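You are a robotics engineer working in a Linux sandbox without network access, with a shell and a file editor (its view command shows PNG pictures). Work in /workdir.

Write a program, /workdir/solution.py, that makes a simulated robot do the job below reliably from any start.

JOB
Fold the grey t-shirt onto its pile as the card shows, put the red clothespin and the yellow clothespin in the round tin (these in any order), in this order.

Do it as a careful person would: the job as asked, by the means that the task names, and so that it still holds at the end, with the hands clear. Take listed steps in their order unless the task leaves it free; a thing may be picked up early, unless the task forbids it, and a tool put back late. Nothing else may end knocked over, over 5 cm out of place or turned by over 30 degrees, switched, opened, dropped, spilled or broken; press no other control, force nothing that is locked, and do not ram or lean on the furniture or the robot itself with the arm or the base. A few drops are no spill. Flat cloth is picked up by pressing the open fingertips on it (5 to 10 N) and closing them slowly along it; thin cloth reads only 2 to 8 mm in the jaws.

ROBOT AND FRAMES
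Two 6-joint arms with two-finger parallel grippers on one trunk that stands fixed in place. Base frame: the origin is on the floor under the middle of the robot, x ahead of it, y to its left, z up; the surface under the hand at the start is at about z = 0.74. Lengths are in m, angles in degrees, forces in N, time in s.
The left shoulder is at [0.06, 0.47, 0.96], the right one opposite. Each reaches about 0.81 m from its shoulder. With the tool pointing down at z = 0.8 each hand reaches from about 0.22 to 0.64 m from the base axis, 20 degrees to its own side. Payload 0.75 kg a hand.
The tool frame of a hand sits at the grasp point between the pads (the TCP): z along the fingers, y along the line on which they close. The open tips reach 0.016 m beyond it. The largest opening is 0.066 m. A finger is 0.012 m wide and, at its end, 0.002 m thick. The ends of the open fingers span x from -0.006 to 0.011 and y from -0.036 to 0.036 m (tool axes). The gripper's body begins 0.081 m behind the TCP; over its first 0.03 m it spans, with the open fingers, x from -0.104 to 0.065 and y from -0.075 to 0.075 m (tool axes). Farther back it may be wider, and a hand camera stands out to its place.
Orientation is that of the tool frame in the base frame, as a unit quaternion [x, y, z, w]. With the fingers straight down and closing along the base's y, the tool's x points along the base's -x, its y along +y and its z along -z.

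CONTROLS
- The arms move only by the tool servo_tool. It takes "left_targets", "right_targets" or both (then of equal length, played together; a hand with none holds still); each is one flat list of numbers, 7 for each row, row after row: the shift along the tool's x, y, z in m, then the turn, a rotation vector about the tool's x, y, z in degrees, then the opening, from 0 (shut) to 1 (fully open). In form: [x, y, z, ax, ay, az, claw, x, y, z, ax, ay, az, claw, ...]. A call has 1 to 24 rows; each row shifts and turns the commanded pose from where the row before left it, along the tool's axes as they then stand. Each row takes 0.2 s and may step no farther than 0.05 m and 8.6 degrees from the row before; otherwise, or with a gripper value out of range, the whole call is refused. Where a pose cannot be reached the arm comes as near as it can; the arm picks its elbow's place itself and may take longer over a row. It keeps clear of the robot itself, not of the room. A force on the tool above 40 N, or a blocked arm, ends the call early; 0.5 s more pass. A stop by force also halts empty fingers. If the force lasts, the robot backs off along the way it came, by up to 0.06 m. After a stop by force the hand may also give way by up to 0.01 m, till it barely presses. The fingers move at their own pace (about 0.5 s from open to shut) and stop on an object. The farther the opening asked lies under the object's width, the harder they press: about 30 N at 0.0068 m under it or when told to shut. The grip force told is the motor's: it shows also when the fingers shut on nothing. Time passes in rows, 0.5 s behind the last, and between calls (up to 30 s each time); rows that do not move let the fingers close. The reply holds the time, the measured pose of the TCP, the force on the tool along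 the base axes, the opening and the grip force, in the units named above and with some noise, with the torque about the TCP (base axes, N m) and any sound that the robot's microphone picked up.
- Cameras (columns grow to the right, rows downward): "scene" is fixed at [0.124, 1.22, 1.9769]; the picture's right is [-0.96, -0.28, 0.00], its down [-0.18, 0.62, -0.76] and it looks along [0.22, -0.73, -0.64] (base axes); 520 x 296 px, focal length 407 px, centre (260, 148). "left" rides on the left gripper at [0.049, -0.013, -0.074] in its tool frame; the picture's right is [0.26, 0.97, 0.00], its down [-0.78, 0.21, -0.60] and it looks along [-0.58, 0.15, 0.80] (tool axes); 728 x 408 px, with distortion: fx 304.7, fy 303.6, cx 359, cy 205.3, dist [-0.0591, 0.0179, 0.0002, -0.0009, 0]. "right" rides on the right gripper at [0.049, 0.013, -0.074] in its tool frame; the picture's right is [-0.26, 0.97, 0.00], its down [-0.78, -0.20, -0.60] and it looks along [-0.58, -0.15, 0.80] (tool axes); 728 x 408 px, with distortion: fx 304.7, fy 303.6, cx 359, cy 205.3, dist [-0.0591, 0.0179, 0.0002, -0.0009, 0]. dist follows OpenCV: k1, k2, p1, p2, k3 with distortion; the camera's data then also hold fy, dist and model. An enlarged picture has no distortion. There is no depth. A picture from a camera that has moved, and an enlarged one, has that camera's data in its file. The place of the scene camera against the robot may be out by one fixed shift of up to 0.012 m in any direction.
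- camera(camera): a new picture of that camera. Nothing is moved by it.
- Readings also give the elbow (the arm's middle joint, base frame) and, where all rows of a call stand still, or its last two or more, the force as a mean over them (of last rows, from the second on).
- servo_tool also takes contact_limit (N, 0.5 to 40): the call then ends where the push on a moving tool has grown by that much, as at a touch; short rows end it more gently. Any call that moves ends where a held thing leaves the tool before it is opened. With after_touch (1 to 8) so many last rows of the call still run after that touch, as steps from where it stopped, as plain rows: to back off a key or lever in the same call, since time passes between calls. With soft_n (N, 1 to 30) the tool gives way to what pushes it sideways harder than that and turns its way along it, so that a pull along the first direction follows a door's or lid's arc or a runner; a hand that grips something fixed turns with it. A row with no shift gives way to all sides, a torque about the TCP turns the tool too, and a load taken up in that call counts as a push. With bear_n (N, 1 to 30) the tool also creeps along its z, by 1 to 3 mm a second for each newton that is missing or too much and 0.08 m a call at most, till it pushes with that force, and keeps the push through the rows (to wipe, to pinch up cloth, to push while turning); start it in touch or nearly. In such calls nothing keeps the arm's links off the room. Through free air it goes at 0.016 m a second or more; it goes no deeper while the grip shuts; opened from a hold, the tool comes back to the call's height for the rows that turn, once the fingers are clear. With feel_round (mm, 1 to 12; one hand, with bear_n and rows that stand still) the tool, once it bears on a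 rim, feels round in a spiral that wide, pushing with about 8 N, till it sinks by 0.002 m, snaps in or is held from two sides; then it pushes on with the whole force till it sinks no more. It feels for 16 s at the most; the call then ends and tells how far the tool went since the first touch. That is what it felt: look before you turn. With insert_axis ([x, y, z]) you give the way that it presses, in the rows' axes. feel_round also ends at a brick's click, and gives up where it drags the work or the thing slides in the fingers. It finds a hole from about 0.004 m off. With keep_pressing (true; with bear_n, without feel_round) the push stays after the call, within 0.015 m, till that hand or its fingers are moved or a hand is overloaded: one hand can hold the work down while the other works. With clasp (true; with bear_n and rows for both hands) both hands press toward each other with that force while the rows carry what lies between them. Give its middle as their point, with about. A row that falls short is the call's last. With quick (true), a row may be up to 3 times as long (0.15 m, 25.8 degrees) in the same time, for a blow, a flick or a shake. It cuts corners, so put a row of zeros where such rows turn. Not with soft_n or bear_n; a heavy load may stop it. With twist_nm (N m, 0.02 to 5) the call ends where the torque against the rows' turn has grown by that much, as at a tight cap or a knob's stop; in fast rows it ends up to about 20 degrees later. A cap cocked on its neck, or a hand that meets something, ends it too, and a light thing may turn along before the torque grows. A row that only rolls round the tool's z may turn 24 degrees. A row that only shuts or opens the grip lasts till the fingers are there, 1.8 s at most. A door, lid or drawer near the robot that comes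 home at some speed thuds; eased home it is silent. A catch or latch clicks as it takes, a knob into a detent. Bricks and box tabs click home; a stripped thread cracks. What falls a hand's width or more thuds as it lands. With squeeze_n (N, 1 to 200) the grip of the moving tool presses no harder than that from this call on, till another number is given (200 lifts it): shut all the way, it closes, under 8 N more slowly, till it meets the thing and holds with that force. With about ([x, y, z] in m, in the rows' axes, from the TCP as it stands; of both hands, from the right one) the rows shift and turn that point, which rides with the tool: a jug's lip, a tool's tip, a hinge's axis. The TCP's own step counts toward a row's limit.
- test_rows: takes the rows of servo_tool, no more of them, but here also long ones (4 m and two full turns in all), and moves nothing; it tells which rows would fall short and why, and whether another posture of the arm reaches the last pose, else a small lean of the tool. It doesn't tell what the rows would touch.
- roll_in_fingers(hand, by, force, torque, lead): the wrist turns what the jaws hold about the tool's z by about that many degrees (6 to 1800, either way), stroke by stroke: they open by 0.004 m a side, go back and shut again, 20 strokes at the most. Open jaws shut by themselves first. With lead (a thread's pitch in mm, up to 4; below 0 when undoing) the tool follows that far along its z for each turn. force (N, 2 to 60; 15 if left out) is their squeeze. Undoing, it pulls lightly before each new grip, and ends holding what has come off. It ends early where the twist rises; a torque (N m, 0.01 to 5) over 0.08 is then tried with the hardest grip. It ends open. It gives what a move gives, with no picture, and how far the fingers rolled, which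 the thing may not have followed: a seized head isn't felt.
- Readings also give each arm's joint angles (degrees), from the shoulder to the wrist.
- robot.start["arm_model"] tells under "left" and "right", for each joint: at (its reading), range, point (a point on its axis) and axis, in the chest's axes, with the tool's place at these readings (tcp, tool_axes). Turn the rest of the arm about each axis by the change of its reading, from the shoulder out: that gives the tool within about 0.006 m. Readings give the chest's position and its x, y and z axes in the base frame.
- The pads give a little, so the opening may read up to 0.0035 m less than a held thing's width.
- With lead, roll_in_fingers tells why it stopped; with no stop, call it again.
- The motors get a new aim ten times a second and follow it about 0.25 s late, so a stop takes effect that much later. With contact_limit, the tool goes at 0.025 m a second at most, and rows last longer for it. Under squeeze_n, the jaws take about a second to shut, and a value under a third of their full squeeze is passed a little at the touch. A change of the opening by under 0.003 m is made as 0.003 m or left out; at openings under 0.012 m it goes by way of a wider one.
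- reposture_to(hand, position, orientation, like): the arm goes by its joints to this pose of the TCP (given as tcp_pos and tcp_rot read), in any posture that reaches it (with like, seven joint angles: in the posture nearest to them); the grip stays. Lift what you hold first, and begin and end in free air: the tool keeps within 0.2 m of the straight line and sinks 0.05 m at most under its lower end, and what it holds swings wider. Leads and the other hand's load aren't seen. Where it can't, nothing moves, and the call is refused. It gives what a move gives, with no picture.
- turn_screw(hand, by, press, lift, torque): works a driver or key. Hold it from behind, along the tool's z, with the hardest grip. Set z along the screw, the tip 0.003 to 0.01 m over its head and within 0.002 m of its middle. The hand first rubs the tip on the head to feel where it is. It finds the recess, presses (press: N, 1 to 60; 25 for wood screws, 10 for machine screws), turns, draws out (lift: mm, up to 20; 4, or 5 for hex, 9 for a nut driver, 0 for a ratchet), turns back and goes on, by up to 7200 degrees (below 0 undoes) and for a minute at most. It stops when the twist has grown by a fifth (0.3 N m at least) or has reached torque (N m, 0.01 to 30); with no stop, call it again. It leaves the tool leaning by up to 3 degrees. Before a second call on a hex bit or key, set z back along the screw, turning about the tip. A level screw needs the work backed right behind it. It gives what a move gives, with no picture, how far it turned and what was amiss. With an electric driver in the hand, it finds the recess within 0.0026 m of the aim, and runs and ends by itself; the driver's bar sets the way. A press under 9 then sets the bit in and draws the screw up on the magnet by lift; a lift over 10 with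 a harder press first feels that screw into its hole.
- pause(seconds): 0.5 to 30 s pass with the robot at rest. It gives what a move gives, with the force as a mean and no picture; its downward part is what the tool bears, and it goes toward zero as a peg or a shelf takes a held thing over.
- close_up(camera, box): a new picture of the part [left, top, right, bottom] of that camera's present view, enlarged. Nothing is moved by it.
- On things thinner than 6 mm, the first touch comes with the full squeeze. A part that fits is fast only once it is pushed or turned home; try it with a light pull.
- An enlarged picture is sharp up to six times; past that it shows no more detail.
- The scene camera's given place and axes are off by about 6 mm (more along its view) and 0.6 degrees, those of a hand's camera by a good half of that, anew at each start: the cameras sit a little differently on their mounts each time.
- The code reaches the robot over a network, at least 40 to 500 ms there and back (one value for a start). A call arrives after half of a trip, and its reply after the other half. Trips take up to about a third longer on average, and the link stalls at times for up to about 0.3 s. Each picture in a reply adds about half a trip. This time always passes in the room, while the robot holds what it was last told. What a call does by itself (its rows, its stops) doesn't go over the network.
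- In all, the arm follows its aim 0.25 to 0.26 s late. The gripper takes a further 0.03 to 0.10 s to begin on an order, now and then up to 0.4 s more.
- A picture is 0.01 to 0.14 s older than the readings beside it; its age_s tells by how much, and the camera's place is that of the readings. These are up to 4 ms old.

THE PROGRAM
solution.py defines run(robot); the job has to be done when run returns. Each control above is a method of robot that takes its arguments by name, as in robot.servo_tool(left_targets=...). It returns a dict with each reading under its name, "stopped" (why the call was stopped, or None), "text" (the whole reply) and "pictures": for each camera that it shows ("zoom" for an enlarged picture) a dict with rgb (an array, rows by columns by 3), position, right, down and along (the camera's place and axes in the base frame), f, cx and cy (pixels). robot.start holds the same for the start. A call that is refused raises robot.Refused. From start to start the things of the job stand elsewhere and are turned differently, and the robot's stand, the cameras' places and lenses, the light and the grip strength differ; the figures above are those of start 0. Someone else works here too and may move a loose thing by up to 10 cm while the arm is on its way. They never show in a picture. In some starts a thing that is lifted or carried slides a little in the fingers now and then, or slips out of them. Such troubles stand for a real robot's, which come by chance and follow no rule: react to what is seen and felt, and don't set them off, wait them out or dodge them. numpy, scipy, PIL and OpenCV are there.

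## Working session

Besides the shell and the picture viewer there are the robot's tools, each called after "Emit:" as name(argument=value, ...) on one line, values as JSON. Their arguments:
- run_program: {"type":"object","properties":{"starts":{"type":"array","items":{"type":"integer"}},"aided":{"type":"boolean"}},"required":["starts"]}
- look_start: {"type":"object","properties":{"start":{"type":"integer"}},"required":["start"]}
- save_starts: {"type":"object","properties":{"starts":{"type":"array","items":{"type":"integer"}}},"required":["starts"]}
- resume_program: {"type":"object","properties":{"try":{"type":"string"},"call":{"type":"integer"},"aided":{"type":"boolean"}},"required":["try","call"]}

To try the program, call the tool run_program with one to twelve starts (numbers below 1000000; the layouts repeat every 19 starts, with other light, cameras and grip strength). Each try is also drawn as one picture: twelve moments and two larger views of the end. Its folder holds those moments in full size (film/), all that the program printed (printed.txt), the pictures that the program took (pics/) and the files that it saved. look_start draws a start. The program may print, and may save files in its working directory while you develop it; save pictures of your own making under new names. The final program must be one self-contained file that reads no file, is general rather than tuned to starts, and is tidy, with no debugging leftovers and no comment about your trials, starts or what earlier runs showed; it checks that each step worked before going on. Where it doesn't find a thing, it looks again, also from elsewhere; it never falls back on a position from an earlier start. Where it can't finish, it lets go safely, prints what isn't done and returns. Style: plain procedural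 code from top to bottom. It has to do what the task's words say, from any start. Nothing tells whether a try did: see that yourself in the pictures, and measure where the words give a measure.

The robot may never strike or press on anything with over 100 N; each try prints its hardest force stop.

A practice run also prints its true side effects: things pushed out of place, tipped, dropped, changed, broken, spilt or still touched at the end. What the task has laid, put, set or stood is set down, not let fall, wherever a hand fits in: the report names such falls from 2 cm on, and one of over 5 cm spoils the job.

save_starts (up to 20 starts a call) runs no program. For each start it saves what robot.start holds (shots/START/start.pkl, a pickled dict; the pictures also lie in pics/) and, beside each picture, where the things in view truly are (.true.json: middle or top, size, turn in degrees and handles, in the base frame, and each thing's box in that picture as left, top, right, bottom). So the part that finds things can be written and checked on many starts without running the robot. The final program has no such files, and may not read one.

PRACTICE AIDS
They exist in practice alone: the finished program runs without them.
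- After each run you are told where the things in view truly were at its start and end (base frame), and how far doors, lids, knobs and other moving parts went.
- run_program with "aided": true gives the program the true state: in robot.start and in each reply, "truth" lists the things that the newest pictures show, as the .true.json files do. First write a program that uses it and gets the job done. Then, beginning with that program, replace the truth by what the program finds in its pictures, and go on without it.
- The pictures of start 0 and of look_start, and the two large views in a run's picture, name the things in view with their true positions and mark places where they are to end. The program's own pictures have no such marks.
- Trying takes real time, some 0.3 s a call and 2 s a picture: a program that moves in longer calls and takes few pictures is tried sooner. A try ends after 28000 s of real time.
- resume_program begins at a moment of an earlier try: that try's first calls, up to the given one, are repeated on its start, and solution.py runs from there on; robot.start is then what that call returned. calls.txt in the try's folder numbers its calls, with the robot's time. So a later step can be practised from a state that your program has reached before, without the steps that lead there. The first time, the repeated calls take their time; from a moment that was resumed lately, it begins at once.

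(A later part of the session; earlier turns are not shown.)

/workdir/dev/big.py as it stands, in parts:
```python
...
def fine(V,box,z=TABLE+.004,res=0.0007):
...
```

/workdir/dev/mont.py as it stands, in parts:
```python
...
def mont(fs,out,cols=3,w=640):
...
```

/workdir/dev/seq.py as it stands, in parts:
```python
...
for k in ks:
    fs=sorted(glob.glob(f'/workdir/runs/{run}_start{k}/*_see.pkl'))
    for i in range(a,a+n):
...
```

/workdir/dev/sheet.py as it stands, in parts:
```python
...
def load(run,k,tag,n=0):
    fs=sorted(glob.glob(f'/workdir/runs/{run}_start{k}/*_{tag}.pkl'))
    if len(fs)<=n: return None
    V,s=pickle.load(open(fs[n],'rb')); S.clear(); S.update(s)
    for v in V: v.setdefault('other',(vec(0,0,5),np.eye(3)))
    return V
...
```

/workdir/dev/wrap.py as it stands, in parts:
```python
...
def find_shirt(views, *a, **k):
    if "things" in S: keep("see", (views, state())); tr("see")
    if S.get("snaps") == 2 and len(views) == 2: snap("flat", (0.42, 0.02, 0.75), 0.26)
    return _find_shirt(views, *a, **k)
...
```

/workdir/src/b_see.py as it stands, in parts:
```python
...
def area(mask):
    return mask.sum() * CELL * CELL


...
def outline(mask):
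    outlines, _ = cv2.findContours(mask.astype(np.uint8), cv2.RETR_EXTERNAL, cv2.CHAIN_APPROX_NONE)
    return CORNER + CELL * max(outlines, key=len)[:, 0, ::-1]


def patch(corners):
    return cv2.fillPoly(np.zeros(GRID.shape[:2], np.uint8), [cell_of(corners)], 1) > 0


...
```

```bash
cd /workdir; cat dev/big.py | head -40; cat dev/flow.py; python dev/flow.py 018 3,4,7,9,10,11,12,16,17; python - <<'E'
import pickle
L=pickle.load(open('runs/018_start17/log.pkl','rb'))
print(repr(L[163][2]['text'][:400])); print(repr(L[159][2]['text'][:300]))
L=pickle.load(open('runs/018_start6/log.pkl','rb'))
print(repr(L[93][2]['text'][-400:]))
E
```

```text
import sys; sys.path.insert(0,'/workdir/dev')
from sheet import *
def fine(V,box,z=TABLE+.004,res=0.0007):
    X,Y=np.meshgrid(np.arange(box[1],box[0],-res),np.arange(box[3],box[2],-res),indexing='ij'); P=np.dstack([X,Y,X*0+z]); best=np.full(X.shape,9.); out=np.zeros(X.shape+(3,),np.uint8)
    for v in V:
        px,place=pixels_of(v,P); sl=np.hypot(X-place[0],Y-place[1])/(place[2]-z); ok=(cv2.remap(v['clear'],px,None,cv2.INTER_NEAREST)>0)&(sl<best)
        out[ok]=cv2.remap(v['picture']['rgb'],px,None,cv2.INTER_CUBIC)[ok]; best[ok]=sl[ok]
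    out=(255*(out/255)**0.6).astype(np.uint8)[...,::-1].copy()
    for x in np.arange(np.ceil(box[0]/.05)*.05,box[1],.05):
        for y in np.arange(np.ceil(box[2]/.05)*.05,box[3],.05): cv2.circle(out,(int((box[3]-y)/res),int((box[1]-x)/res)),1,(0,0,255),-1)
        cv2.putText(out,'%.2f'%x,(0,int((box[1]-x)/res)+4),0,.4,(255,0,0),1)
    for y in np.arange(np.ceil(box[2]/.05)*.05,box[3],.05): cv2.putText(out,'%.2f'%y,(int((box[3]-y)/res)-14,10),0,.4,(255,0,0),1)
    return out
if __name__=='__main__':
    ims=[]
    for a in sys.argv[1:]:
        r,k,t,*n=a.split(':'); ims.append(fine(load(r,k,t,int(n[0]) if n else 0),(.18,.72,-.3,.34)))
    mont(ims,'/workdir/v/a.png',2,ims[0].shape[1])
def true_pile(run,k):
    L=pickle.load(open(f'/workdir/runs/{run}_start{k}/log.pkl','rb'))
    return [t for n,a,r,_ in L for t in r.get('truth') or [] if 'folded' in t['name'] and t['centre'][2]>.76]
import sys,re
run=sys.argv[1]
for k in sys.argv[2].split(','):
    out=[]
    for l in open(f'/workdir/runs/{run}_start{k}/notes.txt'):
        m=re.match(r'#(\d+) t=\d+ real=(\d+) (.*)',l)
        if not m: continue
        n,r,t=m.groups()
        if t.startswith('> ') and t.split()[1].strip(',') in('take_from_heap','take_corner','turn_over','fold_far_side','fold_hem','put_on_pile','lay_again'): out.append(f"{t.split()[1].strip(',').replace('take_','').replace('fold_','')}@{r}")
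        elif t.startswith('< far_corner'): out.append(re.search(r"\((None|'[a-z ]+')",t)[1])
        elif t.startswith('STOP'): out.append(f'STOP#{n}')
        elif t.startswith('stroke '): out.append('w')
        elif t.startswith('< fold_shirt'): out.append(f'done@{r}')
        elif t.startswith('pinch') and "'op', 0.0," in t: out.append('miss')
        elif 'Traceback' in t: out.append('EXC')
    print(k,' '.join(out),'end',r)
3 from_heap@240 'hem' turn_over@1508 STOP#115 far_side@1802 hem@2039 put_on_pile@2377 w w w w w w w w w w done@3307 end 3468
4 from_heap@265 'hem' turn_over@1649 far_side@1883 hem@2110 put_on_pile@2460 w w w w w w w w w done@3455 end 3606
7 from_heap@305 'hem' turn_over@1626 far_side@1925 hem@2182 put_on_pile@2505 w w w w w w w w w w w w w done@3498 end 3631
9 from_heap@236 STOP#93 'hem' turn_over@1653 far_side@1894 hem@2226 STOP#137 put_on_pile@2479 STOP#153 w w w w w w w w w w w w w w w w lay_again@3898 done@4077 end 4223
10 from_heap@278 'hem' turn_over@1665 far_side@2094 hem@2242 put_on_pile@2507 w w w w w w w w w w w w done@3470 end 3659
11 from_heap@245 'hem' turn_over@1570 far_side@1784 hem@2027 put_on_pile@2237 w w w w w w w w w w w w w w done@3415 end 3628
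12 from_heap@190 'other sleeve' turn_over@1227 STOP#104 turn_over@1499 far_side@1785 hem@1973 STOP#138 put_on_pile@2289 w w w w w w w w w w w w w done@3429 end 3529
16 from_heap@193 'hem' turn_over@1520 STOP#106 far_side@1817 hem@2109 put_on_pile@2497 w w w w w w w w lay_again@3518 STOP#234 done@3672 end 4032
17 from_heap@298 STOP#110 'hem' turn_over@1637 STOP#139 far_side@1926 hem@2171 STOP#160 STOP#164 put_on_pile@2422 w w w w w w w w w w w w w done@3347 end 3461
't: 353.2\nleft_tcp_pos: [0.3101, 0.0733, 0.7933]\nleft_tcp_rot: [0.455, 0.862, -0.122, 0.185]\nleft_force: [1.5, -2.2, 1.2]\nleft_wrist_torque: [0.25, 0.1, -0.1]\nleft_opening: 0.0264\nleft_grasp_force: 0.0\nleft_joint angles: [57.0, 26.7, 0.0, 112.7, 7.0, 15.2, -5.1]\nleft_elbow: [0.1621, 0.3119, 1.2009]\nright_tcp_pos: [0.4769, 0.0668, 0.7994]\nright_tcp_rot: [0.058, 0.976, 0.188, 0.093]\nright_force: [12.'
't: 345.9\nleft_tcp_pos: [0.3167, -0.1441, 0.7616]\nleft_tcp_rot: [0.469, 0.85, -0.141, 0.194]\nleft_force: [1.4, -4.1, 1.8]\nleft_wrist_torque: [0.28, 0.01, 0.03]\nleft_opening: 0.0104\nleft_grasp_force: 1.7\nleft_joint angles: [67.7, 62.3, 0.0, 48.9, -2.0, 41.2, 11.1]\nleft_elbow: [0.1708, 0.1989, 1.0471]\n'
"que: [-0.08, 0.36, 0.02]\nright_opening: 0.0031\nright_grasp_force: 24.9\nright_joint angles: [31.7, 47.4, 0.0, 27.3, -2.6, 9.4, 54.8]\nright_elbow: [0.2818, -0.3329, 1.1191]\nleft joints allow a turn about the tool's z of: [20.0, -330.0]\nright joints allow a turn about the tool's z of: [120.0, -230.0]\nchest position: [0.0001, 0.0, 0.9601]\nchest axes: [[1.0, 0.0, 0.0], [0.0, 1.0, 0.0], [0.0, 0.0, 1.0]]"
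```

```bash
cd /workdir; python - <<'E'
import pickle
L=pickle.load(open('runs/018_start17/log.pkl','rb'))
print([l for l in L[163][2]['text'].split('\n') if 'row' in l], L[163][2]['stopped'])
E
cat > /tmp/os.py <<'E'
import sys,re; sys.path.insert(0,'/workdir/dev')
from big import *
ims=[]
for run in ('014','016','018'):
  for d in sorted(glob.glob(f'/workdir/runs/{run}_start*')):
    k=d.split('start')[1]; t=open(d+'/notes.txt').read()
    nums=[int(os.path.basename(f)[:3]) for f in sorted(glob.glob(d+'/*_see.pkl'))]
    for m in re.finditer(r"#(\d+) .*< far_corner \('other sleeve'",t):
        n=max(i for i,c in enumerate(nums) if c<=int(m[1])); V=load(run,k,'see',n); sh=find_shirt(V)
        hull=patch(cv2.convexHull(outline(sh['mask']).astype(np.float32))[:,0])
        nxt=re.search(r"> (turn_over|take_corner|take_from_heap)",t[m.end():])
        a,b=area(sh['print']),area(hull&sh['chart']['yellow']&sh['chart']['seen'])
        print(run,k,n,round(a,4),round(b,4),nxt and nxt[1])
        im=fine(V,(.22,.76,-.34,.30),res=.0012); cv2.putText(im,f"{run}:{k} {a:.4f} {nxt and nxt[1]}",(40,40),0,.8,(0,0,255),2); ims.append(im)
mont(ims,'/workdir/v/a.png',4,390)
E
python /tmp/os.py
```

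```text
['stopped in row 2 (right hand): the force on the tool passed its limit at 40 N (the readings are from after the stop); the commanded pose is now the measured one'] stopped in row 2 (right hand): the force on the tool passed its limit at 40 N (the readings are from after the stop); the commanded pose is now the measured one
014 1 7 0.0 0.0 turn_over
014 11 7 0.0 0.0 take_corner
014 11 12 0.0 0.0 take_corner
014 11 15 0.0 0.0 take_corner
014 12 4 0.0025 0.0038 take_corner
014 12 7 0.0034 0.0051 take_corner
014 12 10 0.0046 0.0046 turn_over
014 17 7 0.0 0.0 take_corner
014 17 10 0.0 0.0 turn_over
014 2 7 0.0 0.0 turn_over
014 3 7 0.0 0.0 turn_over
014 4 7 0.0017 0.0019 turn_over
014 4 13 0.0 0.0 take_corner
014 9 8 0.0006 0.0006 take_corner
014 9 17 0.0 0.0 take_corner
016 0 7 0.0 0.0 turn_over
016 10 7 0.0 0.0 turn_over
016 11 4 0.0025 0.0038 take_corner
016 11 7 0.0002 0.0044 turn_over
016 12 4 0.003 0.0041 take_corner
016 17 7 0.0 0.0 turn_over
016 4 7 0.0048 0.0048 turn_over
016 5 4 0.004 0.0048 turn_over
018 0 7 0.0012 0.0012 take_corner
018 0 10 0.0009 0.0009 take_corner
018 0 13 0.001 0.001 take_corner
018 0 16 0.0 0.0 take_corner
018 12 4 0.0038 0.0051 turn_over
018 14 7 0.0 0.0 turn_over
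018 6 10 0.004 0.004 turn_over
```

View /workdir/v/a.png

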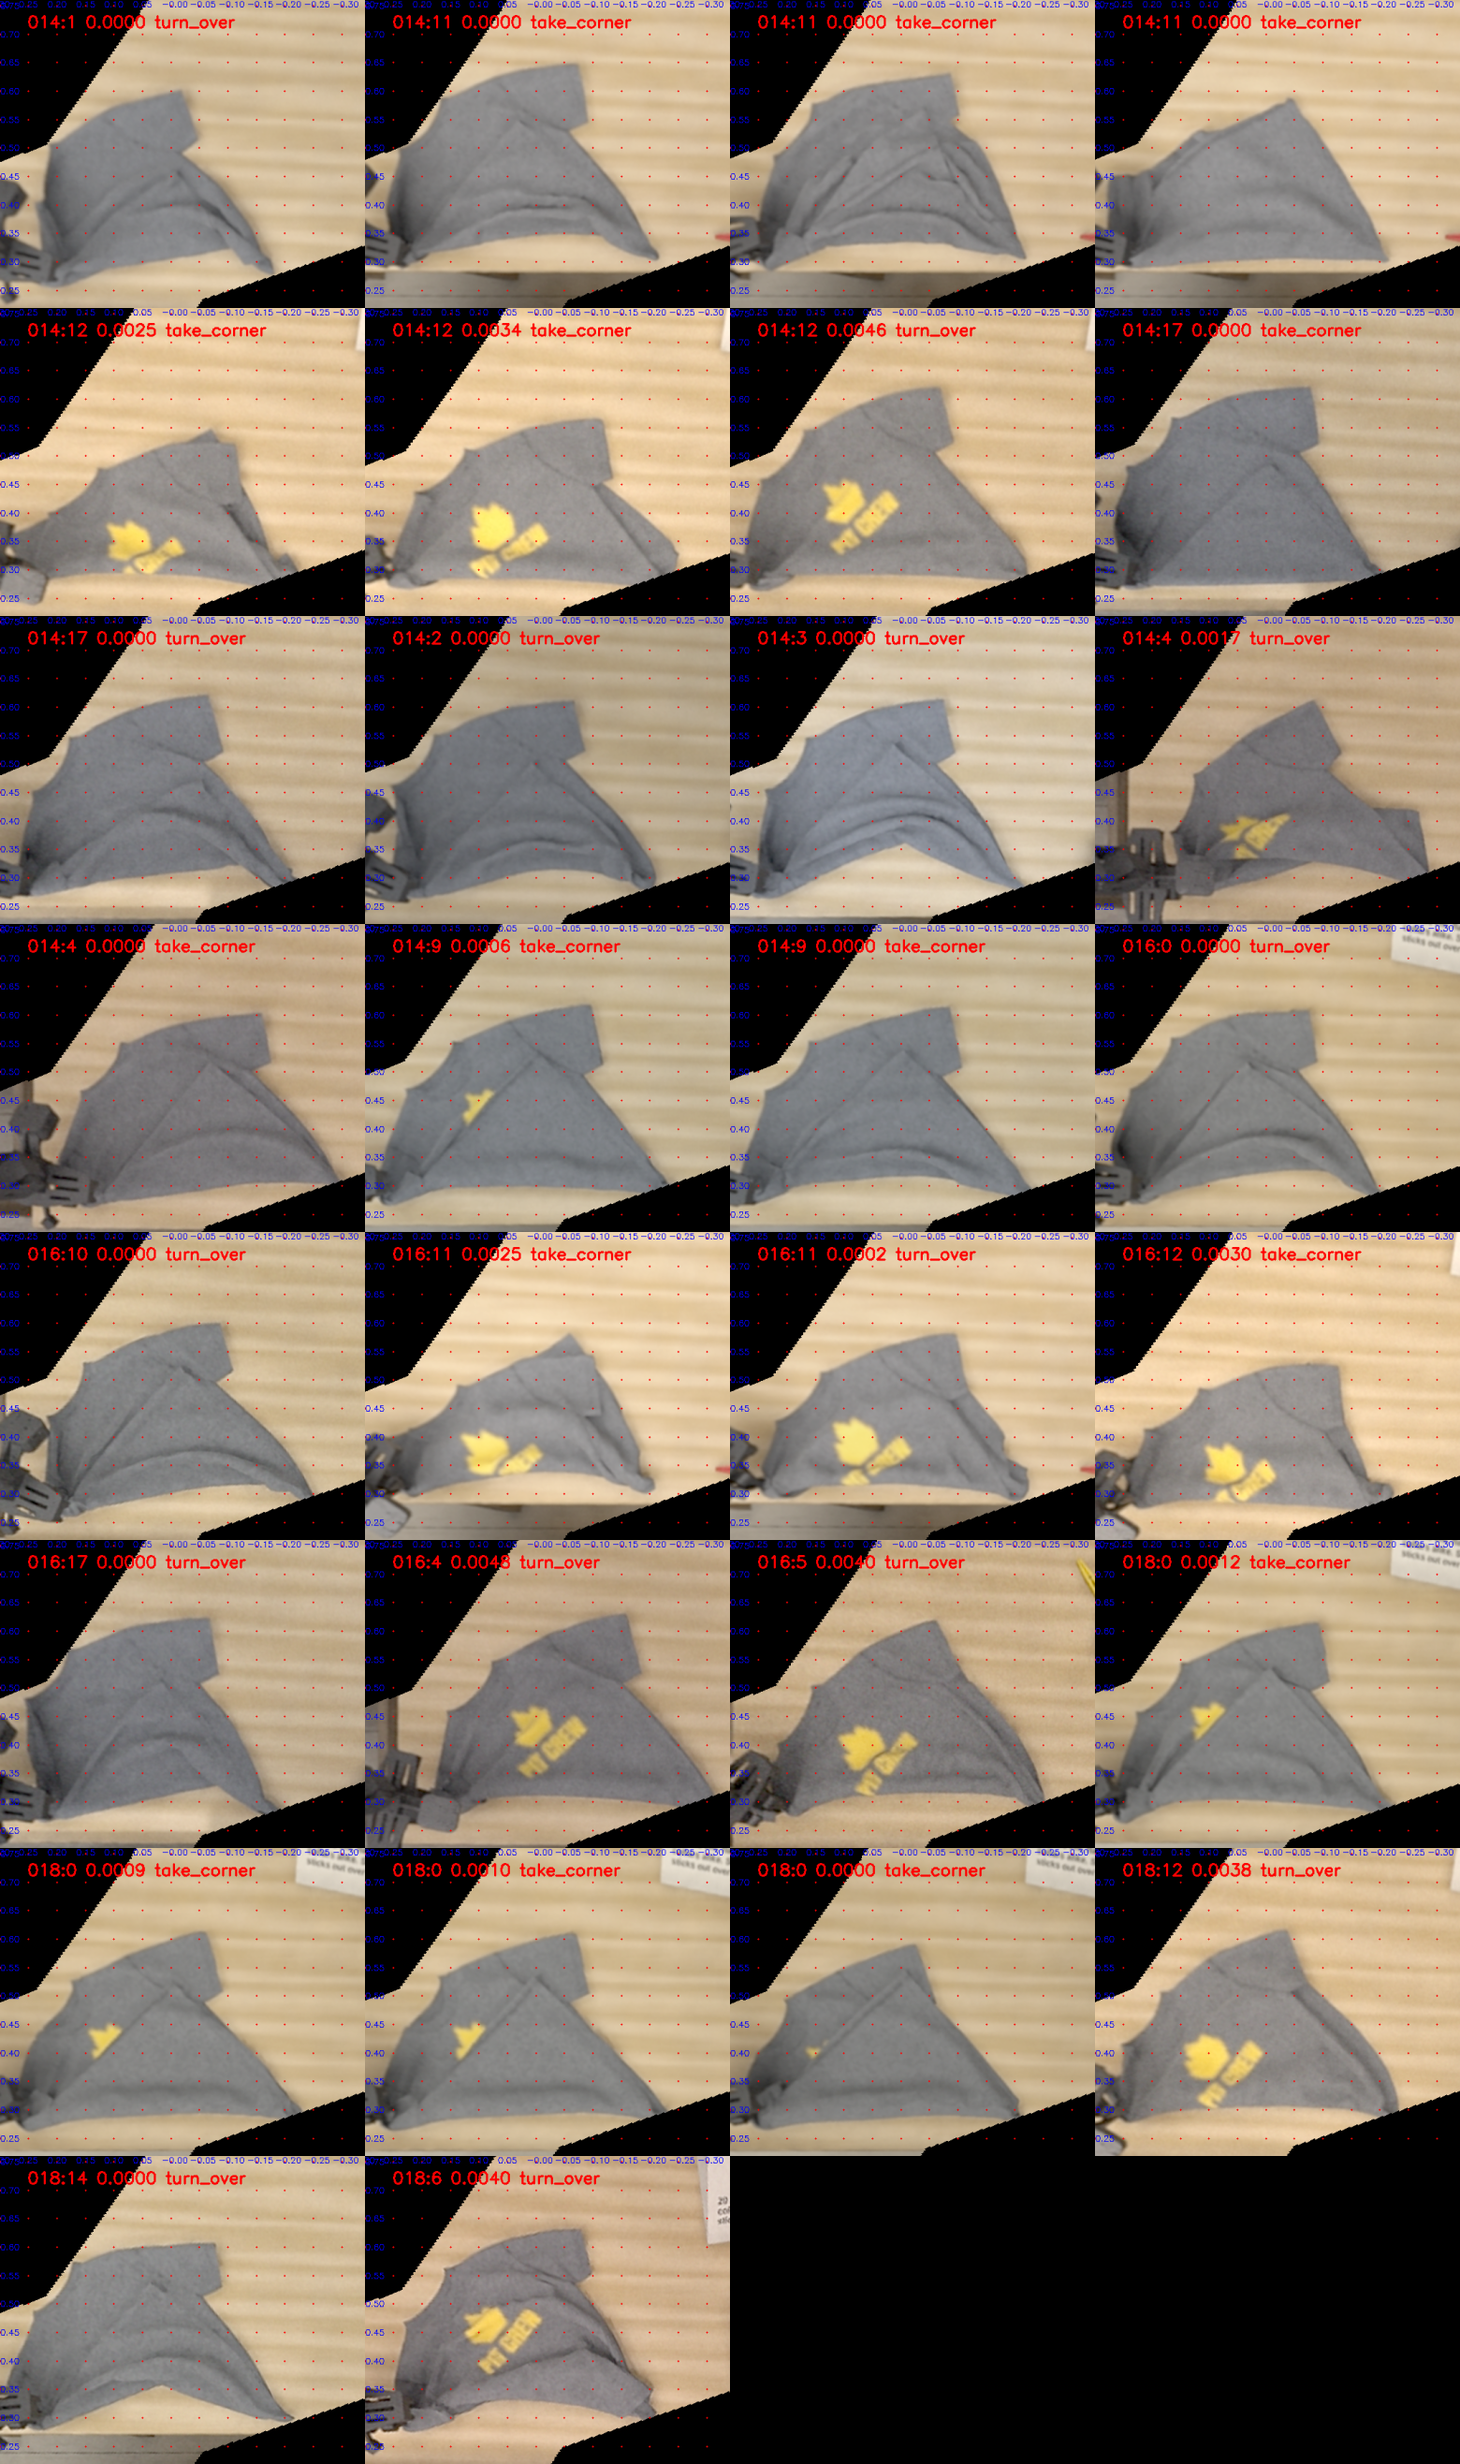

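```bash
cd /workdir; for r in 014 016; do python dev/flow.py $r $(ls -d runs/${r}_start* | sed 's/.*start//' | sort -n | paste -sd,) | sed -E 's/STOP#[0-9]+ //g; s/@[0-9]+//g'; done; cat dev/seq.py; python dev/seq.py 018 0 300 3 16 6
```

```text
0 from_heap 'hem' turn_over far_side hem put_on_pile done end 2678
1 from_heap 'hem' corner 'other sleeve' turn_over far_side hem put_on_pile done end 3769
2 from_heap 'hem' corner 'other sleeve' turn_over far_side hem put_on_pile done end 3891
3 from_heap 'hem' corner 'other sleeve' turn_over far_side hem put_on_pile done end 3500
4 from_heap 'hem' corner 'other sleeve' turn_over turn_over turn_over corner 'other sleeve' corner 'hem' turn_over far_side EXC end 4004
6 from_heap 'hem' turn_over far_side hem put_on_pile done end 2516
7 from_heap 'hem' turn_over far_side hem put_on_pile done end 2719
9 from_heap 'hem' turn_over corner 'other sleeve' corner 'hem' turn_over corner None 'other sleeve' corner EXC end 4023
11 from_heap 'hem' corner 'other sleeve' corner None 'other sleeve' corner 'other sleeve' corner None corner EXC end 4016
12 from_heap 'other sleeve' corner 'other sleeve' corner 'other sleeve' turn_over turn_over far_side hem put_on_pile done EXC end 4001
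15 from_heap 'hem' turn_over far_side hem put_on_pile done end 2590
17 from_heap 'hem' corner 'other sleeve' corner 'other sleeve' turn_over far_side hem corner None EXC end 4014
0 from_heap 'hem' corner 'other sleeve' turn_over far_side hem put_on_pile EXC end 3577
1 from_heap 'hem' turn_over far_side hem put_on_pile done end 3072
2 from_heap 'hem' turn_over far_side hem put_on_pile done end 3364
3 from_heap 'hem' turn_over turn_over turn_over far_side hem put_on_pile EXC end 3532
4 from_heap 'hem' corner 'other sleeve' turn_over turn_over far_side hem EXC end 3544
5 from_heap 'other sleeve' turn_over turn_over far_side hem put_on_pile done end 3372
8 from_heap 'hem' turn_over far_side hem put_on_pile done end 3336
10 from_heap 'hem' corner 'other sleeve' turn_over far_side hem put_on_pile EXC end 3512
11 from_heap 'other sleeve' corner 'other sleeve' turn_over turn_over far_side hem EXC end 3509
12 from_heap 'other sleeve' corner None 'own sleeve' EXC end 3518
14 from_heap 'hem' corner from_heap None EXC end 3506
17 from_heap 'hem' corner 'other sleeve' turn_over turn_over turn_over EXC end 3538
"""seq.py run starts [w] [first] [count]: all 'see' charts of runs, one row a start"""
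import sys; sys.path.insert(0,'/workdir/dev')
from sheet import *
run,ks=sys.argv[1],sys.argv[2].split(','); w=int(sys.argv[3]) if len(sys.argv)>3 else 240
a=int(sys.argv[4]) if len(sys.argv)>4 else 1; n=int(sys.argv[5]) if len(sys.argv)>5 else 8
ims=[]
for k in ks:
    fs=sorted(glob.glob(f'/workdir/runs/{run}_start{k}/*_see.pkl'))
    for i in range(a,a+n):
        im=tile(run,k,'see',i,box=(.17,.75,-.34,.38))
        if i<len(fs): cv2.putText(im,'#'+os.path.basename(fs[i])[:3],(3,40),0,0.7,(0,0,255),2)
        ims.append(im)
mont(ims,'/workdir/v/a.png',int(sys.argv[6]) if len(sys.argv)>6 else n,w)
```

View /workdir/v/a.png

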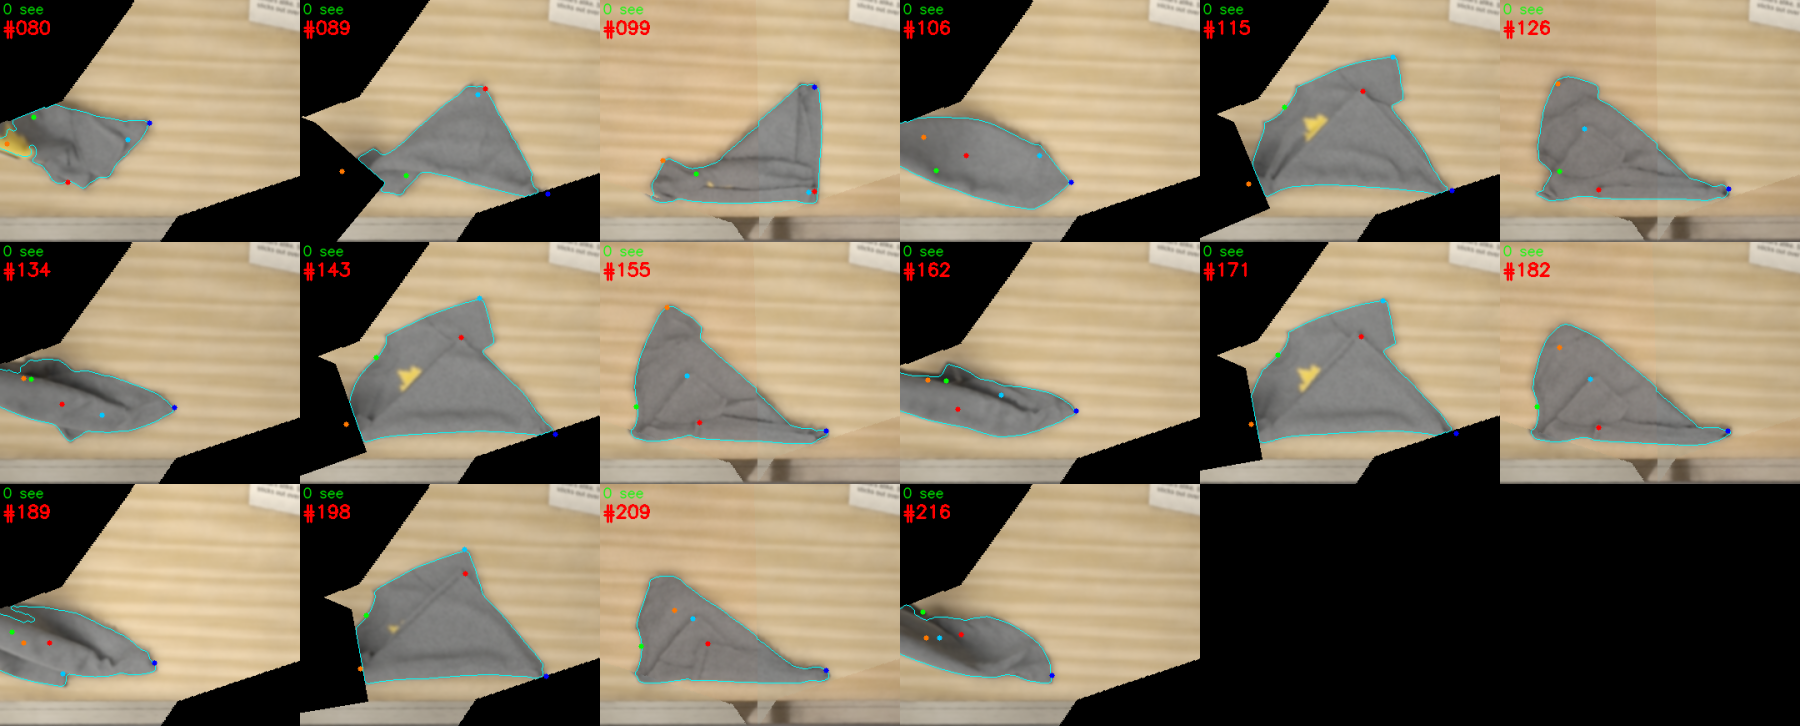

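```bash
cd /workdir; ls -t /tmp/*.py dev/*.py | head -12; cat dev/tinv.py; grep -l "0.55" /tmp/*.py dev/*.py
```

```text
/tmp/os.py
/tmp/tops.py
dev/eff2.py
dev/eff.py
/tmp/tin2.py
dev/tinv.py
/tmp/e.py
/tmp/h.py
dev/wipes.py
dev/flow.py
/tmp/p5.py
dev/fake2.py
import sys,glob,os,re; sys.path.insert(0,'/workdir/dev')
from big import *
from PIL import Image
def late_views(run,k):
    d=f'/workdir/runs/{run}_start{k}'; L=pickle.load(open(d+'/log.pkl','rb'))
    fs=sorted(f for f in glob.glob(d+'/pics/*.png') if re.search('_(left|right).png',f))
    cams=[i for i,l in enumerate(L) if l[0]=='camera' and l[1]['camera']!='scene']
    out=[]
    for f,i in zip(fs[::-1],cams[::-1]):
        j=json.load(open(f[:-4]+'.json')); hand=L[i][1]['camera']; assert hand in f
        rep=next(l[2] for l in L[i::-1] if 'left_tcp_pos' in l[2]); S['reply']=rep
        pic=dict(j,rgb=np.array(Image.open(f).convert('RGB')))
        clear=np.zeros(pic['rgb'].shape[:2],np.uint8); clear[3:-3,3:-3]=1; cv2.fillPoly(clear,[np.array(x) for x in FINGERS],0)
        t=[t for t in L[i][2].get('truth') or [] if t['name'] in ('round tin','tin top')]
        out.append((i,{'hand':hand,'picture':pic,'joints':read_joints(hand,rep),'clear':clear if hand=='left' else clear[:,::-1].copy(),'other':where(other(hand))},t[0]['centre'][:2] if t else None))
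    return out[::-1]
def tin_score(views):
    share = wood_share(views, TIN_RIM)
    metal, wood = ((share >= 0) & (share < 0.4)).astype(np.float32), (share > 0.4).astype(np.float32)
    steps = np.arange(-36, 37) * CELL
    radius = np.hypot(*np.meshgrid(steps, steps))
    def mean_over(image, inner, outer):
        ring = ((radius >= inner) & (radius <= outer)).astype(np.float32)
        return cv2.filter2D(image.astype(np.float32), -1, ring / ring.sum())
    P=[mean_over(metal, 0, 0.04),mean_over(metal, 0.04, TIN_RADIUS - 0.002),mean_over(wood, TIN_RADIUS + 0.002, 0.07)]
    score = sum(P) * (S["table"] & ~S["tall"] & ~S["pile"]["mask"]); i=np.argmax(score)
    return GRID[score > score.max() - 0.01].mean(0),score.max(),[round(float(p.flat[i]),2) for p in P],share
if __name__=='__main__':
    ims=[]
    for k in (14,16,3,4,7,9,10,11,12,17):
        load('018',k,'see',1); n=int(re.search(r'#(\d+) .*< fold_shirt',open(f'/workdir/runs/018_start{k}/notes.txt').read())[1])
        vs=[(i,v,t) for i,v,t in late_views('018',k) if i>n and t is not None and length(camera_pose(v,S['errors'][v['hand']])[0]-at(t,TABLE))<.38 and value_at(chart(v,TIN_RIM)['seen'],t)]
        for i,v,t in vs[:6]:
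            m,s,P,share=tin_score([v]); print(k,i,round(s,2),P,((m-t)*1000).round())
        i,v,t=vs[:6][-1]; c=chart(v,TIN_RIM); box=(t[0]-.09,t[0]+.09,t[1]-.09,t[1]+.09)
        ims+=[cv2.resize(x,(270,270)) for x in (show(c['rgb'],k,box),show(is_wood(c),'',box))]
    mont(ims,'/workdir/v/a.png',8,190)
dev/base.py
dev/cal3.py
dev/exp2.py
dev/fk2.py
dev/ld.py
```

```bash
cd /workdir; cat /tmp/tin2.py; cat dev/sheet.py | head -30
```

```text
import sys; sys.path.insert(0,'/workdir/dev')
from tinv import *
def score_of(views,dark,unseen):
    charts=[chart(v,TIN_RIM) for v in views]
    seen=np.sum([c['seen'] for c in charts],0); share=np.sum([is_wood(c)&(c['light']>dark) for c in charts],0)/np.maximum(seen,1)
    metal=np.where(seen>0,share<0.4,0.0); wood=np.where(seen>0,share>0.4,unseen)
    steps = np.arange(-36, 37) * CELL; radius = np.hypot(*np.meshgrid(steps, steps))
    def mean_over(image, inner, outer):
        ring = ((radius >= inner) & (radius <= outer)).astype(np.float32)
        return cv2.filter2D(image.astype(np.float32), -1, ring / ring.sum())
    return (mean_over(metal, 0, 0.04)+mean_over(metal, 0.04, TIN_RADIUS - 0.002)+mean_over(wood, TIN_RADIUS + 0.002, 0.07))*(S["table"] & ~S["tall"] & ~S["pile"]["mask"])
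P=[(-.55,.5),(-.55,.3)]; R={p:[] for p in P}; F={p:[] for p in P}; E={p:[] for p in P}
def add(views,t,count=True):
    for p in P:
        s=score_of(views,*p); near=spot_of(t,.07) if t is not None else s<0
        F[p].append((s*~near).max()); F[p][-1]>2.5 and print(k,i,p,t,F[p][-1].round(2),GRID.reshape(-1,2)[np.argmax(s*~near)])
        if count: s=s*near; R[p].append(s.max()); E[p].append(length(GRID[s>s.max()-.01].mean(0)-t))
for k in (14,16,3,4,7,9,10,11,12,17):
    load('018',k,'see',1); n=int(re.search(r'#(\d+) .*< fold_shirt',open(f'/workdir/runs/018_start{k}/notes.txt').read())[1])
    vs=[(i,v,t) for i,v,t in late_views('018',k) if (n<i<n+75 or 30<i<64)]
    for i,v,t in vs:
        c=chart(v,TIN_RIM)
        add([v],t, t is not None and length(camera_pose(v,S['errors'][v['hand']])[0]-at(t,TABLE))<.38 and c['seen'][spot_of(t,.07)].mean()>.8)
for p in P: print(p,len(R[p]),'true',np.sort(R[p])[:5],'false',np.sort(F[p])[-5:],'err',np.percentile(E[p],(50,90,100)))
"""sheet.py run tags starts : charts of kept views"""
exec(open('/workdir/dev/ld.py').read())
def load(run,k,tag,n=0):
    fs=sorted(glob.glob(f'/workdir/runs/{run}_start{k}/*_{tag}.pkl'))
    if len(fs)<=n: return None
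    V,s=pickle.load(open(fs[n],'rb')); S.clear(); S.update(s)
    for v in V: v.setdefault('other',(vec(0,0,5),np.eye(3)))
    return V
def tile(run,k,tag,n=0,box=(.14,.74,-.36,.40),gain=1.6):
    V=load(run,k,tag,n)
    if V is None: return np.zeros((int((box[1]-box[0])/CELL),int((box[3]-box[2])/CELL),3),np.uint8)
    sh=find_shirt(V); c=merged([chart(v,TABLE+.004) for v in V]); im=np.ascontiguousarray(255*(c['rgb']/255)**(1/gain)*c['seen'][...,None])
    if sh: draw(im,outline(sh['mask']),(0,255,255))
    t=[t for t in S.get('truth',[]) if t['name']=='grey t-shirt']
    if t and 'own_corners' in t[0]:
        for p,col in zip(t[0]['own_corners']+[t[0]['neck']],[(255,0,0),(0,0,255),(0,200,255),(255,120,0),(0,255,0)]): dot(im,p[:2],col)
    return show(im,f'{k} {tag}',box)
if __name__=='__main__':
    run,tags,ks=sys.argv[1],sys.argv[2].split(','),sys.argv[3].split(',')
    w=int(sys.argv[4]) if len(sys.argv)>4 else 380
    mont([tile(run,k,t) for k in ks for t in tags],'/workdir/v/a.png',len(tags) if len(tags)>2 else 4,w)
```

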